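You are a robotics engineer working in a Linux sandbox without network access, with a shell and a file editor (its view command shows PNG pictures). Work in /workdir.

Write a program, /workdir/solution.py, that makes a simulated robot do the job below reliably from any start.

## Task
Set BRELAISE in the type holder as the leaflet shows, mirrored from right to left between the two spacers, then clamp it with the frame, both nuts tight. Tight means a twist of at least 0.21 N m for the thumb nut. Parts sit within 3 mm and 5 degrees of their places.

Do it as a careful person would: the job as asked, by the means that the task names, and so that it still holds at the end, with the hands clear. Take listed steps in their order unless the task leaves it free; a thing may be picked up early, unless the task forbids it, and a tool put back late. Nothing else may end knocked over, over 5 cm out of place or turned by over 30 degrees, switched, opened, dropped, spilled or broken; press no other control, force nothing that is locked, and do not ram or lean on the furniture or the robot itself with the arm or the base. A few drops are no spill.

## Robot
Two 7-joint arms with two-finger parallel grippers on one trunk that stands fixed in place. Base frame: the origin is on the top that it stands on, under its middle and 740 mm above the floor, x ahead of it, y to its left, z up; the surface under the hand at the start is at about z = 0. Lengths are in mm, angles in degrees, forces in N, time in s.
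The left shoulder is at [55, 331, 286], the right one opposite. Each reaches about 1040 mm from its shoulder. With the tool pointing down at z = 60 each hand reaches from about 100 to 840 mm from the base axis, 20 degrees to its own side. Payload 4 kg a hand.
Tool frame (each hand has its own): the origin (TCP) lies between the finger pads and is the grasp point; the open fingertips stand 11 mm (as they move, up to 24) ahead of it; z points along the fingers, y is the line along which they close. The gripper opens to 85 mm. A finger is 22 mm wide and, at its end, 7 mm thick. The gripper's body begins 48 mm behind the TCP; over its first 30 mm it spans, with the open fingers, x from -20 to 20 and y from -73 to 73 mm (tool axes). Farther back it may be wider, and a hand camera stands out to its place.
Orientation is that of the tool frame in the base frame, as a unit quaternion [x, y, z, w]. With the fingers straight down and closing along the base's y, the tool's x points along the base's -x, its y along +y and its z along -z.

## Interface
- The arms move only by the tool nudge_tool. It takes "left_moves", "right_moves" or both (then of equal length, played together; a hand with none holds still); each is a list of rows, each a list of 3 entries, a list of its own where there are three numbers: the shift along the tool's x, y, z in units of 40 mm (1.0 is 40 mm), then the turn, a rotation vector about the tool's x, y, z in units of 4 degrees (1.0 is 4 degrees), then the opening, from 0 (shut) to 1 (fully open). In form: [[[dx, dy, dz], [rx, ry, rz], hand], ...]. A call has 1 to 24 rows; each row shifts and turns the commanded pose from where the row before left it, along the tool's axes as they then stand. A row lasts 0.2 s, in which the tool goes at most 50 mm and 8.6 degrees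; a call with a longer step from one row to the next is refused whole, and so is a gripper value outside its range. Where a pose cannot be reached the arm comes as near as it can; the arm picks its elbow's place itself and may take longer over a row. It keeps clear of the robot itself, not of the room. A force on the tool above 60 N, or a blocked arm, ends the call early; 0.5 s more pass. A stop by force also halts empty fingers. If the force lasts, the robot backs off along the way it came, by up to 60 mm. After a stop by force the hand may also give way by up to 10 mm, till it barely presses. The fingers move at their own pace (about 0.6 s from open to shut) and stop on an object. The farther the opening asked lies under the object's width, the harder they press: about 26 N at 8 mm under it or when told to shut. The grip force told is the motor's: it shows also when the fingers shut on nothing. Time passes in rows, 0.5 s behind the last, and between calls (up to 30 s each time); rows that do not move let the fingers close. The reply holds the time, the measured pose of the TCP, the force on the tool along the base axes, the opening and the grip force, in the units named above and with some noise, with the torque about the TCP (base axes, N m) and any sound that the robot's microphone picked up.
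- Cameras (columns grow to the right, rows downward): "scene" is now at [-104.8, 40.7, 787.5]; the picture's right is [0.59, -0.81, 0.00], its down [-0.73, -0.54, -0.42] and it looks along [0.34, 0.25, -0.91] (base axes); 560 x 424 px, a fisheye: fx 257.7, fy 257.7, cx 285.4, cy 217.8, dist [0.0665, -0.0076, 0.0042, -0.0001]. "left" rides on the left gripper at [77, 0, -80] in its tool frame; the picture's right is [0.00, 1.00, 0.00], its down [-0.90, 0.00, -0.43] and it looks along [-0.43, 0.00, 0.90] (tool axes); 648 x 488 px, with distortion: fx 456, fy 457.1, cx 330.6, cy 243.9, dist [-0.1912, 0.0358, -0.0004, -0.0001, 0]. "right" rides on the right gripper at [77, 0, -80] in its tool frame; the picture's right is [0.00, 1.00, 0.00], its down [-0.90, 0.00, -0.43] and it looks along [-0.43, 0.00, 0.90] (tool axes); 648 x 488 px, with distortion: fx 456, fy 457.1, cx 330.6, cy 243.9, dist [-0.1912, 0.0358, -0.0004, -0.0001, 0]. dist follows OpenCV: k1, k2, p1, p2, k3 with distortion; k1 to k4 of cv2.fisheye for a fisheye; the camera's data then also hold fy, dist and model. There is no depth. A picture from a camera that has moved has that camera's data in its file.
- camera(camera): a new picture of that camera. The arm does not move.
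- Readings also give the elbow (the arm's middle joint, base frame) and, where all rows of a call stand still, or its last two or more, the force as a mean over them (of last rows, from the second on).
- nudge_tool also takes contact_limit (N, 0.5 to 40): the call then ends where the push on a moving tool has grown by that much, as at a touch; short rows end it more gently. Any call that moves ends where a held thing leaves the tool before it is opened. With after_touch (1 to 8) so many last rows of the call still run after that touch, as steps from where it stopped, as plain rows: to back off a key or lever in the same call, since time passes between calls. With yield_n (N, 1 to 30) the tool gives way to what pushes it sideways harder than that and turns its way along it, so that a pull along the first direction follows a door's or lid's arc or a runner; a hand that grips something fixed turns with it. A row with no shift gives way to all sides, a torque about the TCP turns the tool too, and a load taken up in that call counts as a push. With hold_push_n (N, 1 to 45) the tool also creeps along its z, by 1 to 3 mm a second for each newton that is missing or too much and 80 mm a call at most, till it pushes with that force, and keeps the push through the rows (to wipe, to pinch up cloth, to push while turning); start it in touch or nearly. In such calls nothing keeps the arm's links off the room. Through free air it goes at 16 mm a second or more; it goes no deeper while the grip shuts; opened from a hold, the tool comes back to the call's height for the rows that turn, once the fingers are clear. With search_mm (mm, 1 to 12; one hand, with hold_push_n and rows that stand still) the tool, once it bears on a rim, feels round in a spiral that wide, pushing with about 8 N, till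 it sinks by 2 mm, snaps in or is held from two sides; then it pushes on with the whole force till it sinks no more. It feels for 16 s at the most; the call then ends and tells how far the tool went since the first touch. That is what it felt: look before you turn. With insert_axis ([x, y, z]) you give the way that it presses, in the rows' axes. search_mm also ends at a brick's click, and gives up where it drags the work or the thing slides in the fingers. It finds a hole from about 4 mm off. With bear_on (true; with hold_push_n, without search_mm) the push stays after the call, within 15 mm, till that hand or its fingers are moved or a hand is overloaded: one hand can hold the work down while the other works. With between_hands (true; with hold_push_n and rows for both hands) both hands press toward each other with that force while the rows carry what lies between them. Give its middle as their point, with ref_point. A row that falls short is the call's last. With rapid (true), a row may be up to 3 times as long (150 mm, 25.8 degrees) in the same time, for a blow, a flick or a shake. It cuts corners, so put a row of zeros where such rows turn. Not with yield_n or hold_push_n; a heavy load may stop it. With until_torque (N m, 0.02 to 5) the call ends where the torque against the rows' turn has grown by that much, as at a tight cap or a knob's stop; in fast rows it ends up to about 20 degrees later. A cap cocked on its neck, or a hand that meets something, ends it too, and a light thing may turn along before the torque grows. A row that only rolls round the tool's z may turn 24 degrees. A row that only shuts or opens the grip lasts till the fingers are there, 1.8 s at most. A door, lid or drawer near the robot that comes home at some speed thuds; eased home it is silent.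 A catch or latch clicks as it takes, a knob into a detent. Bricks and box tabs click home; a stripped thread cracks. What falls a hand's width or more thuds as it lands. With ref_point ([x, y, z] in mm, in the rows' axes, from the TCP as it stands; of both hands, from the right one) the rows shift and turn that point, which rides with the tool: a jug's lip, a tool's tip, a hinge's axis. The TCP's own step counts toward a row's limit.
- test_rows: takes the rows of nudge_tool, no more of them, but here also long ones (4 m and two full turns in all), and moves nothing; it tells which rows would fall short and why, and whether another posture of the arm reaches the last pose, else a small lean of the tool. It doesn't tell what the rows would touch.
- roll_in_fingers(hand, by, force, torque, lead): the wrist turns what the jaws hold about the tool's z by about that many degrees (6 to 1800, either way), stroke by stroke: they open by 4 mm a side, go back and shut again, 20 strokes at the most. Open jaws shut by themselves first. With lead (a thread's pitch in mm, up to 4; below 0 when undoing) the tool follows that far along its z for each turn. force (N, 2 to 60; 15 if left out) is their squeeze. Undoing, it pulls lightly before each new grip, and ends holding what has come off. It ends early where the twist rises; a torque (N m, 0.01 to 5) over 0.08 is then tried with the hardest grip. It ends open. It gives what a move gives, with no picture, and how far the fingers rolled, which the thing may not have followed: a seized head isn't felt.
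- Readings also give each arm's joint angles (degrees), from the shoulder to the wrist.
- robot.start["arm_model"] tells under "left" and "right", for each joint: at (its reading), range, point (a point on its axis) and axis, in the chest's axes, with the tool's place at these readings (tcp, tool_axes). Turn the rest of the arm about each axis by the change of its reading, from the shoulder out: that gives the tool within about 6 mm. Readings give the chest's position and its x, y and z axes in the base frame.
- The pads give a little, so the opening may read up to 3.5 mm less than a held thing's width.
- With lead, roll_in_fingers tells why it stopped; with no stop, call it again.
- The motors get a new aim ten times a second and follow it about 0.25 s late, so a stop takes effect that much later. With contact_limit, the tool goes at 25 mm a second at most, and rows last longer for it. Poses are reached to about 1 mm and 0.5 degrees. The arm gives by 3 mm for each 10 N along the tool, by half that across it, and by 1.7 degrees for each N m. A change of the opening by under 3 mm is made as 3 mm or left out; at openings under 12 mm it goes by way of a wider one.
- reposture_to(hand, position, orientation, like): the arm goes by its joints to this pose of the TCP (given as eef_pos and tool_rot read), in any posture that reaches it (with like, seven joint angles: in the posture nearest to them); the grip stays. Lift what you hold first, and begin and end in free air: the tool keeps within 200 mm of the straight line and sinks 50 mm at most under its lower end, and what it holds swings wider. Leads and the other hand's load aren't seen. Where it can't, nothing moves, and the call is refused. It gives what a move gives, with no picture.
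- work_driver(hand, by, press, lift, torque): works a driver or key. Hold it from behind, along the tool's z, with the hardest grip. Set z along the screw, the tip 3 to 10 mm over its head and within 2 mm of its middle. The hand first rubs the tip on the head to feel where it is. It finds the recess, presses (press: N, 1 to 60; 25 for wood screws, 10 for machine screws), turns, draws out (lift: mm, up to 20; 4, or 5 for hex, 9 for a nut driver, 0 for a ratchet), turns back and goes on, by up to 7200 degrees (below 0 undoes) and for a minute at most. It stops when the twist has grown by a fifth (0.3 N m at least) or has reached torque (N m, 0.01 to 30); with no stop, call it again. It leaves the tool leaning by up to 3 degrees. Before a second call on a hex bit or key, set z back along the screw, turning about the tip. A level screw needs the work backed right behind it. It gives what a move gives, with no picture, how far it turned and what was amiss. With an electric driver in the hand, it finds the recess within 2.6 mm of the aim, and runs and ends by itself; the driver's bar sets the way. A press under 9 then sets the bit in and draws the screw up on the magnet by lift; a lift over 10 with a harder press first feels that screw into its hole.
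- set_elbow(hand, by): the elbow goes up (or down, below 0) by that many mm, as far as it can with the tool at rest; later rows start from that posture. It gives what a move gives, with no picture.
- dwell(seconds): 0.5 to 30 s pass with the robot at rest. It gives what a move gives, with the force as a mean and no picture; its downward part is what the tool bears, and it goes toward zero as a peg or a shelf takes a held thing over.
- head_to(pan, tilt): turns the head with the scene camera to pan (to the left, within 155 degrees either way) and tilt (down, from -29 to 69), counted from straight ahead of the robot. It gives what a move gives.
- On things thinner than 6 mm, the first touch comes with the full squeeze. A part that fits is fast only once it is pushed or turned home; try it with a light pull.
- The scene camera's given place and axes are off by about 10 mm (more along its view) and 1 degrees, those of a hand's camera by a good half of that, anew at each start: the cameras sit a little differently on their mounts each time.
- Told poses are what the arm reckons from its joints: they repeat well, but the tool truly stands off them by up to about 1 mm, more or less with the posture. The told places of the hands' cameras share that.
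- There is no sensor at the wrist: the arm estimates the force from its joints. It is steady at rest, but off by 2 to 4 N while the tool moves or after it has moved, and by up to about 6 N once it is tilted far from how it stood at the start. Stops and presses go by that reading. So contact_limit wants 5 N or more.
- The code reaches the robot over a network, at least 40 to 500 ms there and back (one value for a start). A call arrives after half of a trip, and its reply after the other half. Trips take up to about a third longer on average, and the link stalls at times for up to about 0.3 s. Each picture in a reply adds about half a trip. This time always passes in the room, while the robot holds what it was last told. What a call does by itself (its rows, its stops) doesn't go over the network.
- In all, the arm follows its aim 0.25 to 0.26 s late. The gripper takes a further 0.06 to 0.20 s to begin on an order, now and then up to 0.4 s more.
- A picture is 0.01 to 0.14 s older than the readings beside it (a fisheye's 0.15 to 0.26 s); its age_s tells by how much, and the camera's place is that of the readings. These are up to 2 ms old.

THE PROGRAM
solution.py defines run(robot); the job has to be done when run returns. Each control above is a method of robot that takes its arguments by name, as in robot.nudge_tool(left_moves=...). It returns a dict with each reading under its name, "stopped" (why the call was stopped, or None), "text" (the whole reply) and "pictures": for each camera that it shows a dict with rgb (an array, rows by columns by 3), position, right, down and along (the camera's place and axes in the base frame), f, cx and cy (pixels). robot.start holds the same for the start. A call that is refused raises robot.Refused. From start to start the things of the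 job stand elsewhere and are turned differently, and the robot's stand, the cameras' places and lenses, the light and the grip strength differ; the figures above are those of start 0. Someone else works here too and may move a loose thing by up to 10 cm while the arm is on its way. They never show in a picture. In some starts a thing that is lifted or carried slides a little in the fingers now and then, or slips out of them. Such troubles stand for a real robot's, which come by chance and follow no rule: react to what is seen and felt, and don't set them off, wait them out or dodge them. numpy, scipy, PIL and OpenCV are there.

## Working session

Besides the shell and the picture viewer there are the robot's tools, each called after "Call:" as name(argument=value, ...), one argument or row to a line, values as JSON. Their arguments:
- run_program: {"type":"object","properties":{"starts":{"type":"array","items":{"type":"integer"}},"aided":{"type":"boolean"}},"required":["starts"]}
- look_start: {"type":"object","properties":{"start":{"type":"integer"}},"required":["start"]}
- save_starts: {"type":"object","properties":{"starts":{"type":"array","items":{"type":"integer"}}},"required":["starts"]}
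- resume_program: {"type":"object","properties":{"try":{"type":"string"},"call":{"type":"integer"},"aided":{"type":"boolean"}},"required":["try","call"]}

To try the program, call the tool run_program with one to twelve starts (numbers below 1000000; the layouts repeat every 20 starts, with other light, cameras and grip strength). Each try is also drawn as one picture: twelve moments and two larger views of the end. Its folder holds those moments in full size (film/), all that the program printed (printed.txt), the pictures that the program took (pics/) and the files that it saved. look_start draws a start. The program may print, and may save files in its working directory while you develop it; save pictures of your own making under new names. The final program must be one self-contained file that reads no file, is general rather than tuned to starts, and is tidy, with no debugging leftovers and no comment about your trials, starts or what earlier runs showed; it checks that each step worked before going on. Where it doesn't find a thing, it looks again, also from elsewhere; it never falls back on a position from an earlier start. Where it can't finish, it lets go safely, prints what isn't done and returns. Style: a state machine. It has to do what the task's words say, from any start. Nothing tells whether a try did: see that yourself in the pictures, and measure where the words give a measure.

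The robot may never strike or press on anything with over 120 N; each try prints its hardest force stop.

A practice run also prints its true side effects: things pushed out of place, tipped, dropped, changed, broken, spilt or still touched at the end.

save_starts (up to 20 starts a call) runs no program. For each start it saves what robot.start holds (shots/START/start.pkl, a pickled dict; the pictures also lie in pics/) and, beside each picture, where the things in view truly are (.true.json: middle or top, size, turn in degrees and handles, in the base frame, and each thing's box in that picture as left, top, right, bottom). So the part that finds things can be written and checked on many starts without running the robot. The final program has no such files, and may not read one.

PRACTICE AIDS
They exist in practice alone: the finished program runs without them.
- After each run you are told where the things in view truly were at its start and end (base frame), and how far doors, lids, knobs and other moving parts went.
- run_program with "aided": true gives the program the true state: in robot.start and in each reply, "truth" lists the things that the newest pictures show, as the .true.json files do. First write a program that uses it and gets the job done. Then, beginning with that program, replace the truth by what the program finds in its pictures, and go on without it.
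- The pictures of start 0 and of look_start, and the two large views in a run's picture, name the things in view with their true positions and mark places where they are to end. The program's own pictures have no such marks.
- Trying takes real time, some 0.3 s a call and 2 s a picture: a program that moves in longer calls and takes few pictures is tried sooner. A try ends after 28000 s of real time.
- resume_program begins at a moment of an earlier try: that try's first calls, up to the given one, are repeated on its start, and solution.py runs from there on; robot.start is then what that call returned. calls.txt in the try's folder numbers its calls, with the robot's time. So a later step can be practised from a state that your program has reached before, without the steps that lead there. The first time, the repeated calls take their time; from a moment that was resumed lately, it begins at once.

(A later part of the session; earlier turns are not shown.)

```bash
cd /workdir/dev; wc -l p*.py; cat build.sh; cat ld.py; cat ed.py; cat p9_job.py
```

```text
    15 p0_head.py
   113 p1_geom.py
   277 p2_arm.py
   306 p3_cam.py
   196 p4_things.py
   402 p5_see.py
   345 p6_bench.py
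   287 p7_plan.py
   219 p8_hands.py
   371 p9_job.py
  2531 total
#!/bin/bash
# build.sh [dbg]
cd /workdir/dev
cat p0_head.py p1_geom.py p2_arm.py p3_cam.py p4_things.py p5_see.py p6_bench.py p7_plan.py p8_hands.py p9_job.py > /tmp/sol.py
if [ "$1" != "" ]; then cat dbg.py dbg2.py >> /tmp/sol.py; [ "$2" != "" ] && cat $2 >> /tmp/sol.py; fi
python -m py_compile /tmp/sol.py && cp /tmp/sol.py ../solution.py && wc -l ../solution.py
"""offline loader for dbg pickles"""
import sys, glob, pickle, os
import numpy as np, cv2
_src=''.join(open('/workdir/dev/'+f).read()+'\n' for f in os.environ.get('PARTS','p0_head.py p1_geom.py p2_arm.py p3_cam.py p4_things.py p5_see.py p6_bench.py p7_plan.py').split())
exec(compile(_src,'parts','exec'))
np.set_printoptions(suppress=True,linewidth=200,precision=2)
def rundir(s):
    for pre in ('008','009','010'):
        d='/workdir/runs/%s_start%d'%(pre,s)
        if os.path.isdir(d): return d
def loadp(f):
    p=pickle.load(open(f,'rb')); p['rgb']=cv2.imdecode(p['rgb'],1); p['file']=f; p['cam']=f[:-4].split('_')[-1]; return p
def pics(d):
    if isinstance(d,int): d=rundir(d)
    return [loadp(f) for f in sorted(glob.glob(d+'/p[0-9]*.pkl'))]
def truth(ps,s=None):
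    out=[]
    L=[t for p in ps for t in (p.get('truth') or [])]
    if s is not None: L+=[t for f in glob.glob('/workdir/shots/%d/pics/*.true.json'%s) for t in _tj(f)]
    for t in L:
        if not any(o['name']==t['name'] and norm(np.array(o['centre'])-t['centre'])<6 for o in out): out.append(t)
    return out
def _tj(f):
    import json
    j=json.load(open(f)); return j if isinstance(j,list) else j.get('things',[])
def mkview(p,ps=None):
    if p['cam']=='scene': return View(p,told_pose(p))
    h=p['cam']; told,mount,cal=(ps[-1] if ps else p)['extra'][h]
    c=HandCamera.__new__(HandCamera); c.told,c.mount,c.calibrated=told,mount,cal
    first=[q for q in (ps or [p]) if q['cam']==h][:2]; c.white=table_colour(first[0]['rgb'][60:300,160:480].reshape(-1,3))
    if not cal and ps:
        c.calibrate([(q,q['reading'][h+'_gripper_width']) for q in first]); ps[-1]['extra'][h]=(told,c.mount,c.calibrated)
    r=p['reading']; T=pose(Rotation.from_quat(r[h+'_tool_rot']).as_matrix(),r[h+'_eef_pos'])
    return c.view(p,T,r[h+'_gripper_width'])
def save(f,im): cv2.imwrite(f,np.ascontiguousarray(im[...,::-1]) if im.ndim==3 else im)
def tile(ims,cols):
    h=max(i.shape[0] for i in ims); w=max(i.shape[1] for i in ims); rows=-(-len(ims)//cols)
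    o=np.zeros((rows*h,cols*w,3),np.uint8)
    for k,i in enumerate(ims):
        if i.ndim==2: i=np.dstack([i]*3)
        o[k//cols*h:k//cols*h+i.shape[0],k%cols*w:k%cols*w+i.shape[1]]=i
    return o

def draw(v,things,im=None,col=(0,255,0),k=1):
    im=cv2.resize(v.rgb,None,fx=k,fy=k,interpolation=cv2.INTER_CUBIC) if im is None else im
    for t in things:
        for x,y in (v.project(apply(t.pose,seen_edges(v,t.shape,t.pose)[:,:3]))+.5)*k-.5: cv2.circle(im,(int(round(x)),int(round(y))),0 if k<2 else 1,col,-1)
    return im

class FakeLink:
    def __init__(s,reading): s.reading=reading
_ST={}
def arms_at(p,s):
    if s not in _ST: _ST[s]=pickle.load(open('/workdir/shots/%d/start.pkl'%(s%20),'rb'))
    link=FakeLink(_ST[s]); A={h:Arm(link,h) for h in ('left','right')}; A['left'].other=A['right']; A['right'].other=A['left']; link.reading=p['reading']
    for a in A.values(): a.aim=a.pose()
    return A

def shape_of(n,w):
    for s in [*LETTERS.values(),SPACER,*UNREAD,HOLDER,FRAME,NUT,LEAFLET,TYPE_TRAY,CLAMP_TRAY,CLOTH_TRAY]:
        if s.name==n and (w is None or s.width==w): return s
def th(t): return Thing(shape_of(t[0],t[1]),*t[2:])
def state(f,s=None):
    """(picture, view, bench, held, arms) as they were just before picture f was taken in"""
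    p=loadp(f) if isinstance(f,str) else f; e=p['extra']; h=p['cam']; s=int(p['file'].split('_start')[1].split('/')[0].split('_')[0]) if s is None else s
    A=arms_at(p,s)
    for n,a in A.items(): a.camera.told,a.camera.mount,a.camera.calibrated,a.camera.white=e['cams'][n]
    a=A[h]; v=a.camera.view(p,a.pose(),a.width()); v.hide_capsules(a.body()+a.other.capsules())
    B=e['bench']; b=Bench(B['table'],[th(t) for t in B['large']]); b.large={t.shape:t for t in map(th,B['large'])}; b.rough={shape_of(k,None):m for k,m in B['rough'].items()}
    b.loose=[th(t) for t in B['loose']]; b.mounted=[th(t) for t in B['mounted']]; b.row_proved=B.get('proved',len(b.mounted)>=10)
    return p,v,b,e['held'] and th(e['held']),A
def pk(run,n): return min(glob.glob('/workdir/runs/%s/p0*.pkl'%run),key=lambda f:abs(int(f.split('/p')[-1][:4])-n-.1))
def show(run,ns,out='/tmp/a.png',k=1,cols=2,crop=None,over=True):
    ims=[]
    if os.path.exists(out): os.remove(out)
    for n in ns:
        p,v,b,held,A=state(pk(run,n)); im=draw(v,[],k=k)
        if over:
            im=draw(v,b.large.values(),im,(255,0,255),k); im=draw(v,b.loose+b.on_holder(),im,k=k)
            if held: im=draw(v,[Thing(held.shape,v.tool@held.pose)],im,(255,0,0),k)
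        if crop: im=im[crop[1]*k:crop[3]*k,crop[0]*k:crop[2]*k].copy()
        cv2.putText(im,str(n),(3,14),0,.5,(255,255,0),1); ims.append(im)
    save(out,tile(ims,cols))

def true_things(p):
    out=[]
    for t in p.get('truth') or []:
        out.append(t)
    return out
class _U(pickle.Unpickler):
    def persistent_load(s,k):
        if k[0]=='shape': return shape_of(k[1],k[2])
        if k[0]=='cls': return globals().get(k[1]) or type(k[1],(),{})
        if k[0]=='link': return s.link
        return None
def job(run,n,name=None):
    """the job's snapshot nearest to call n"""
    fs=glob.glob('/workdir/runs/%s/s*_%s.st'%(run,name or '*')); f=min(fs,key=lambda f:abs(int(f.split('/')[-1][1:5])-n))
    u=_U(open(f,'rb')); u.link=FakeLink(loadp(pk(run,int(f.split('/')[-1][1:5])))['reading']); return u.load()
def desc(t): return '%s%g[%.0f %.0f %.0f]t%.0f y%.0f%s'%(t.shape.name,t.shape.width,*t.middle(),np.degrees(np.arccos(np.clip(t.pose[2,2],-1,1))),yaw_of(t.pose),'?'*t.guessed)
def tru(run,n,word=''):
    p=loadp(pk(run,n)); return [(q['name'][:9],q['centre'],q['tilt']) for q in p['truth'] if word in q['name'] and (word or q['tilt']>3)]
def sub(f,a,b,n=1):
    s=open('/workdir/dev/'+f).read(); assert s.count(a)>=1,(f,a); assert n==0 or s.count(a)==1,('many',f,a); open('/workdir/dev/'+f,'w').write(s.replace(a,b))
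def cut(f,a,b,new=''):
    """replace from the start of a up to (not including) b"""
    s=open('/workdir/dev/'+f).read(); i=s.index(a); j=s.index(b,i+1) if b else len(s); open('/workdir/dev/'+f,'w').write(s[:i]+new+s[j:])


# ---------------------------------------------------------------------------------------------
# The job, as a state machine
# ---------------------------------------------------------------------------------------------

STEPS = [*ROW, FRAME, NUT, NUT]
MOST_TROUBLES, MOST_STATES = 12, 260    # in any one step, before the job is given up
WIGGLES = (0.0, 0.0, 1.3, 2.2)


class State(Enum):
    SURVEY = auto()         # find the table and the large things with the head
    CHOOSE = auto()         # decide what to do next
    SEARCH = auto()         # look for the next part with a hand's camera
    STUDY = auto()          # look from several sides at what one view leaves in doubt
    APPROACH = auto()       # go above a part and look at it closely
    GRASP = auto()
    SET_DOWN = auto()       # stand the held part on a clear spot, to take it anew
    SET_BLOCK = auto()
    LAY_FRAME = auto()
    START_NUT = auto()
    CHECK = auto()          # see that the part just let go sits in its place
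    INSPECT = auto()        # go over the whole holder: before it is clamped, and after a mishap
    TIGHTEN = auto()
    RECOVER = auto()
    FINISH = auto()
    DONE = auto()


class Job:
    """Each state is a method that returns the next state. Any trouble leads to RECOVER."""

    def __init__(self, robot):
        self.robot = robot
        self.hands = Hands(robot)
        self.bench = self.planner = self.move = None
        self.last_seen = None           # where the search for the next part begins
        self.suspect = None             # the point to study
        self.lost = []                  # the shapes of parts that may have fallen on the holder
        self.in_doubt = False           # whether the mounted parts may have been disturbed
        self.nuts = {}                  # for the step of each started nut: the twists that it still has to bear
        self.trays_seen = set()
        self.troubles, self.states = Counter(), Counter()
        self.given_up = False

    def run(self, state=State.SURVEY):
        while state is not State.DONE:
            self.states[self.step] += 1
            if self.states[self.step] > MOST_STATES or self.troubles[self.step] > MOST_TROUBLES:
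                self.given_up = True
            if self.given_up and state is not State.FINISH and not self.hands.holds():
                state = State.FINISH
            try:
                state = getattr(self, state.name.lower())()
            except (Trouble, self.robot.Refused) as trouble:
                print(f"{state.name}: {trouble}")
                self.troubles[self.step] += 1
                state = State.FINISH if self.given_up else State.RECOVER

    @property
    def step(self):
        return len(self.bench.mounted) if self.bench else 0

    @property
    def place(self):
        """The part of this step, at its pose on the holder."""
        return place_of(self.step)

    @property
    def goal(self):
        """The same in the base frame."""
        return Thing(self.place.shape, self.bench.holder.pose @ self.place.pose)

    def survey(self):
        hands = self.hands
        for arm in hands.arms:
            hands.park(arm)
        for pan, tilt in ((0, 62), (25, 58), (-25, 58), (0, 48), (50, 62), (-50, 62)):
            table, things = read_scene(hands.survey(pan, tilt))
            if any(thing.shape is HOLDER for thing in things):
                self.bench = hands.bench = Bench(table, things)
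                self.planner = Planner(self.bench, hands.arms)
                return State.CHOOSE
        raise Trouble("the type holder isn't to be seen")

    def choose(self):
        bench = self.bench
        self.move = None
        if bench.holder.doubt:
            self.hands.look_at(bench.holder.middle(), 290)
            return State.CHOOSE
        strays = bench.in_the_way() if self.step <= len(ROW) else []
        if self.lost or not strays and (self.in_doubt or self.step == len(ROW) and not bench.row_proved):
            return State.INSPECT
        if any(self.nuts.values()):
            return State.TIGHTEN
        if self.step == len(STEPS):
            return State.FINISH
        parts, goal = (strays[:1], None) if strays else (self.candidates(), self.goal)
        if not parts:
            return State.SEARCH
        for thing in bench.loose:
            if thing.guessed and min(norm(thing.middle() - part.middle()) for part in parts) < 45:
                self.suspect = thing.middle()
                return State.STUDY
        for tray in bench.doubtful_beside(parts + [self.goal]):
            if tray.shape not in self.trays_seen:
                self.trays_seen.add(tray.shape)
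                self.hands.look_at(tray.middle(), 330)
                return State.CHOOSE
        self.move = self.planner.best_move(parts, goal, self.hands.arm)
        return State.APPROACH

    def candidates(self):
        """The loose parts that may be the one for this step."""
        shape = self.place.shape
        parts = [part for part in self.bench.loose if part.shape is shape]
        if not parts and shape.name in LETTERS:
            parts = [part for part in self.bench.loose if part.shape in UNREAD and not part.upright()]
        return parts

    def search(self):
        bench = self.bench
        home = bench.large.get(TYPE_TRAY if self.place.shape in ROW else CLAMP_TRAY, bench.holder)
        near = home.middle() if self.last_seen is None else self.last_seen
        self.suspect = bench.next_hint(near)
        if self.suspect is not None:
            return State.STUDY
        point = bench.next_unseen(near)
        if point is None:
            bench.forget_seen()
            self.lost = [self.place.shape]
            raise Trouble(f"the {name_of(self.place.shape)} isn't to be seen")
        self.hands.look_at(point)
        return State.CHOOSE

    def study(self):
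        self.bench.study(self.hands.look_round(self.suspect, 200), self.suspect)
        return State.CHOOSE

    def approach(self):
        move, hands = self.move, self.hands
        self.last_seen = move.part.middle()
        arm = hands.engage(move.arm)
        arm.opening = move.opening
        hands.go(move.tool() @ shift(z=-HOVER))
        hands.observe()
        part = self.bench.again(move.part)
        if not part:
            self.bench.forget_seen()
            return State.CHOOSE
        move.part = part
        clearance = self.planner.clearance(arm, move.tool(), move.grasp.width, move.opening, self.bench.boxes([part]))
        return State.GRASP if clearance > -0.3 else State.CHOOSE

    def grasp(self):
        move, hands, arm = self.move, self.hands, self.hands.arm
        tool = move.tool()
        arm.move(tool @ shift(z=-32), step=14)
        if arm.line(tool, step=5, contact_limit=10):
            raise Trouble(f"the fingers met something beside the {name_of(move.part.shape)}")
        arm.grip(0)
        for _ in range(2):
            if move.mounts and move.part.shape in ROW and abs(arm.width() - FOOT) < 2:
                arm.grip(move.opening)
                arm.line(shift(z=1.5) @ arm.aim)
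                arm.grip(0)
        if not -5 < arm.width() - move.grasp.width < (3 if move.mounts else 7):
            raise Trouble(f"the fingers missed the {name_of(move.part.shape)}")
        self.bench.loose.remove(move.part)
        hands.hold(Thing(move.part.shape, centred(inv(arm.pose()) @ move.part.pose, inv(move.grasp.tool))))
        arm.move(raised(arm.aim, move.part), step=12)
        if not move.mounts:
            return State.SET_DOWN
        return {FRAME: State.LAY_FRAME, NUT: State.START_NUT}.get(move.part.shape, State.SET_BLOCK)

    def set_down(self):
        hands, arm = self.hands, self.hands.arm
        wanted = self.step < len(STEPS) and hands.held.shape is self.place.shape
        ways = self.planner.mountings(self.goal) if wanted else []
        goal = None
        for _ in range(4):
            if not hands.holds():
                raise Trouble(f"the {name_of(hands.held.shape)} has slipped out of the fingers")
            part = Thing(hands.held.shape, arm.pose() @ hands.held.pose)
            grasp = Grasp(inv(hands.held.pose), arm.width(), 0)
            if goal and self.bench.boxes().distance(goal.corners()).min() > 20:
                break
            goal = self.planner.stage(arm, part, grasp, ways, self.planner.rests(part))
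            if not goal:
                raise Trouble(f"there is no room to set down the {name_of(part.shape)}")
            hands.go(raised(goal.pose @ grasp.tool, goal))
            hands.observe()
        tool = goal.pose @ inv(hands.held.pose)
        arm.move(shift(z=14) @ tool, step=14)
        arm.line(shift(z=-3) @ tool, step=3, contact_limit=8)
        self.bench.loose.append(goal)
        self.last_seen = goal.middle()
        hands.release(12)
        hands.observe()
        return State.CHOOSE

    def set_block(self):
        """Lower the block into the channel a little to the left of its place, and slide it up to the row."""
        hands, place, row = self.hands, self.place, self.bench.mounted
        last = self.step == len(ROW) - 1
        space = (3.0 if last else 5.0) + (max(place_of(self.step - 1).pose[0, 3] - row[-1].pose[0, 3], 0) if row else 0)
        beside = shift(-space) @ place.pose
        hands.go(hands.tool_for(shift(z=CARRY_HEIGHT - CHANNEL_FLOOR) @ beside))
        hands.watch()
        hands.align(shift(z=HOLDER_TOP + 4 - CHANNEL_FLOOR) @ beside, [1.2, 0.35, 1.2, 1, 1.5, 0.7])
        self.in_doubt = True
        if last:
            hands.shift_by(x=space + 1.2)
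        for wiggle in WIGGLES:
            hands.lower(9, wiggle)
            if hands.arm.lag()[2] < 2:
                break
            hands.shift_by(z=9)
        else:
            raise Trouble(f"the {name_of(place.shape)} doesn't go into the channel")
        miss = hands.miss(place.pose)
        hands.shift_by(x=(0 if last else 2.5) - miss[0], z=1.5 - miss[2])
        hands.shift_by(z=-3)
        if np.abs(hands.miss(place.pose)[:3]).max() > 3:
            raise Trouble(f"the {name_of(place.shape)} doesn't seat")
        return self.let_go(9)

    def lay_frame(self):
        """Lower the frame onto the studs, over the heads of the blocks, and onto their shoulders."""
        hands, place = self.hands, self.place
        tolerance = [0.5, 0.35, 1.2, 0.7, 0.5, 0.2]
        heights = [STUD_TOP + 3 - HOLDER_TOP, 14, 6, 0]
        hands.go(hands.tool_for(shift(z=35) @ place.pose))
        hands.watch()
        hands.align(shift(z=heights[0]) @ place.pose, tolerance)
        self.in_doubt = True
        for high, low in zip(heights, heights[1:]):
            for wiggle in WIGGLES:
                hands.lower(hands.miss(place.pose)[2] - low + (low == 0), wiggle)
                hands.watch()
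                miss = hands.miss(shift(z=low) @ place.pose)
                if miss[2] + STUD_PLACE * np.radians(abs(miss[4])) < 2.5:
                    break
                hands.shift_by(z=high - low)
                hands.align(shift(z=high) @ place.pose, tolerance)
            else:
                raise Trouble("the frame doesn't go down")
        return self.let_go(12)

    def start_nut(self):
        """Set the nut on its stud and give it a first turn."""
        hands, arm, bench = self.hands, self.hands.arm, self.bench
        _, tool = self.planner.rolling(arm, self.goal.pose, mounting_grasps(NUT)[0], bench.boxes())
        spin = yaw_of(inv(bench.holder.pose) @ tool @ hands.held.pose)
        over = shift(z=STUD_TOP + 3 - self.place.pose[2, 3]) @ self.place.pose @ turn(Z, spin)
        hands.go(hands.tool_for(shift(z=20) @ over))
        hands.watch()
        hands.align(over, [0.5, 0.5, 1.2, 1, 1, 9])
        if gap(hands.held.pose, inv(mounting_grasps(NUT)[0].tool))[0] > 5:
            raise Trouble("the nut has slid in the fingers")
        hands.shift_by(z=-6)
        if arm.lag()[2] < 1:
            hands.shift_by(z=-4)
        hands.roll(3 * 144)
        return self.let_go(2)

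    def let_go(self, spare):
        self.bench.mounted.append(self.place)
        self.hands.release(spare)
        return State.CHECK

    def check(self):
        bench, step = self.bench, self.step - 1
        self.move = None
        self.in_doubt = not bench.see_mounted([self.hands.observe()], step) or bool(bench.holder.doubt)
        if STEPS[step] is NUT:
            self.nuts = {**dict.fromkeys(self.nuts, 1), step: 2}
        self.last_seen = None
        bench.forget_seen()
        return State.CHOOSE

    def inspect(self):
        """Find what has fallen on the holder; with nothing in the way, see that each mounted part is in its place."""
        bench = self.bench
        views = self.hands.look_round(bench.holder.pose[:3, 3] + [0, 0, HOLDER_TOP], 250)
        unclamped = range(self.step) if self.step <= len(ROW) else [self.step - 1]
        missing = [step for step in unclamped if not bench.see_mounted(views, step)]
        while self.lost:
            bench.search_holder(views, self.lost.pop())
        if bench.holder.doubt or missing and bench.in_the_way():
            return State.CHOOSE
        if missing:
            views = self.hands.look_round(bench.on_holder()[missing[0]].middle(), 200)
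            missing = [step for step in missing if not bench.see_mounted(views, step)]
        if missing:
            self.last_seen = bench.on_holder()[missing[0]].middle()
            self.lost = [STEPS[step] for step in missing if STEPS[step] is not FRAME]
            self.nuts = {step: twists for step, twists in self.nuts.items() if step < missing[0]}
            bench.unmount(missing)
            bench.forget_seen()
            raise Trouble(f"the {name_of(STEPS[missing[0]])} isn't in its place")
        self.in_doubt, bench.row_proved = False, self.step >= len(ROW)
        return State.CHOOSE

    def tighten(self):
        """Turn a nut until it bears the tightening torque, and see that it then lies on the frame."""
        hands, bench = self.hands, self.bench
        step = max(step for step, twists in self.nuts.items() if twists)
        arm, tool = self.planner.roller(bench.on_holder()[step], hands.arm)
        hands.engage(arm)
        arm.opening = 2 * NUT_RADIUS + 14
        hands.go(shift(z=HOVER) @ tool)
        before = bench.on_holder()[step].pose
        self.in_doubt = not bench.see_mounted([hands.observe()], step)
        if bench.holder.doubt:
            raise Trouble("the type holder isn't where it was")
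        height = bench.mounted[step].pose[2, 3] - place_of(step).pose[2, 3]
        stud = bench.holder.pose @ shift(z=max(height, 0)) @ place_of(step).pose
        tool = shift(*stud[:3, 3] - before[:3, 3]) @ tool
        arm.move(shift(z=22) @ tool, step=14)
        arm.expect(arm.line(tool, step=5, contact_limit=10))
        twisted = hands.roll(10 * 144)
        hands.release(2)
        if twisted and self.nuts[step] == 1 and height > 2.5 and not self.in_doubt:
            raise Trouble("the nut binds before it reaches the frame")
        self.nuts[step] = self.nuts[step] - 1 if twisted else 2
        return State.CHOOSE

    def recover(self):
        hands, arm = self.hands, self.hands.arm
        if not self.bench:
            return State.SURVEY
        if self.move:
            self.planner.failed += [(arm, self.move.tool()), (arm, arm.aim)]
        self.move = None
        arm.follow([arm.aim] * 3)
        if hands.held and not hands.holds():
            self.last_seen = arm.aim[:3, 3] * [1, 1, 0]
            self.bench.forget_seen()
            if apart(arm.aim, self.bench.holder.pose) < 260:
                self.in_doubt, self.lost = True, [hands.held.shape] * (hands.held.shape is not FRAME)
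            hands.hold(None)
        if not hands.held and arm.aim[2, 3] < 85:
            hands.release(9)
        hands.rise(arm)
        if np.abs(arm.angles() - arm.inverse(arm.aim, arm.angles())[0]).max() > 30 or not arm.inverse(arm.aim)[1]:
            hands.retreat()
        hands.observe()
        return State.SET_DOWN if hands.held else State.CHOOSE

    def finish(self):
        hands, arm = self.hands, self.hands.arm
        for shape in STEPS[self.step:]:
            print(f"Not done: the {name_of(shape)} isn't mounted")
        for _ in filter(None, self.nuts.values()):
            print("Not done: a nut isn't tight")
        try:
            if hands.holds():
                arm.line(shift(z=-arm.aim[2, 3]) @ arm.aim, step=5, contact_limit=8)
            if hands.holds() or arm.aim[2, 3] < 85:
                hands.release(9)
            hands.park(arm)
        except (Trouble, self.robot.Refused):
            arm.line(shift(z=100) @ arm.aim)
        return State.DONE


def run(robot):
    Job(robot).run()
```

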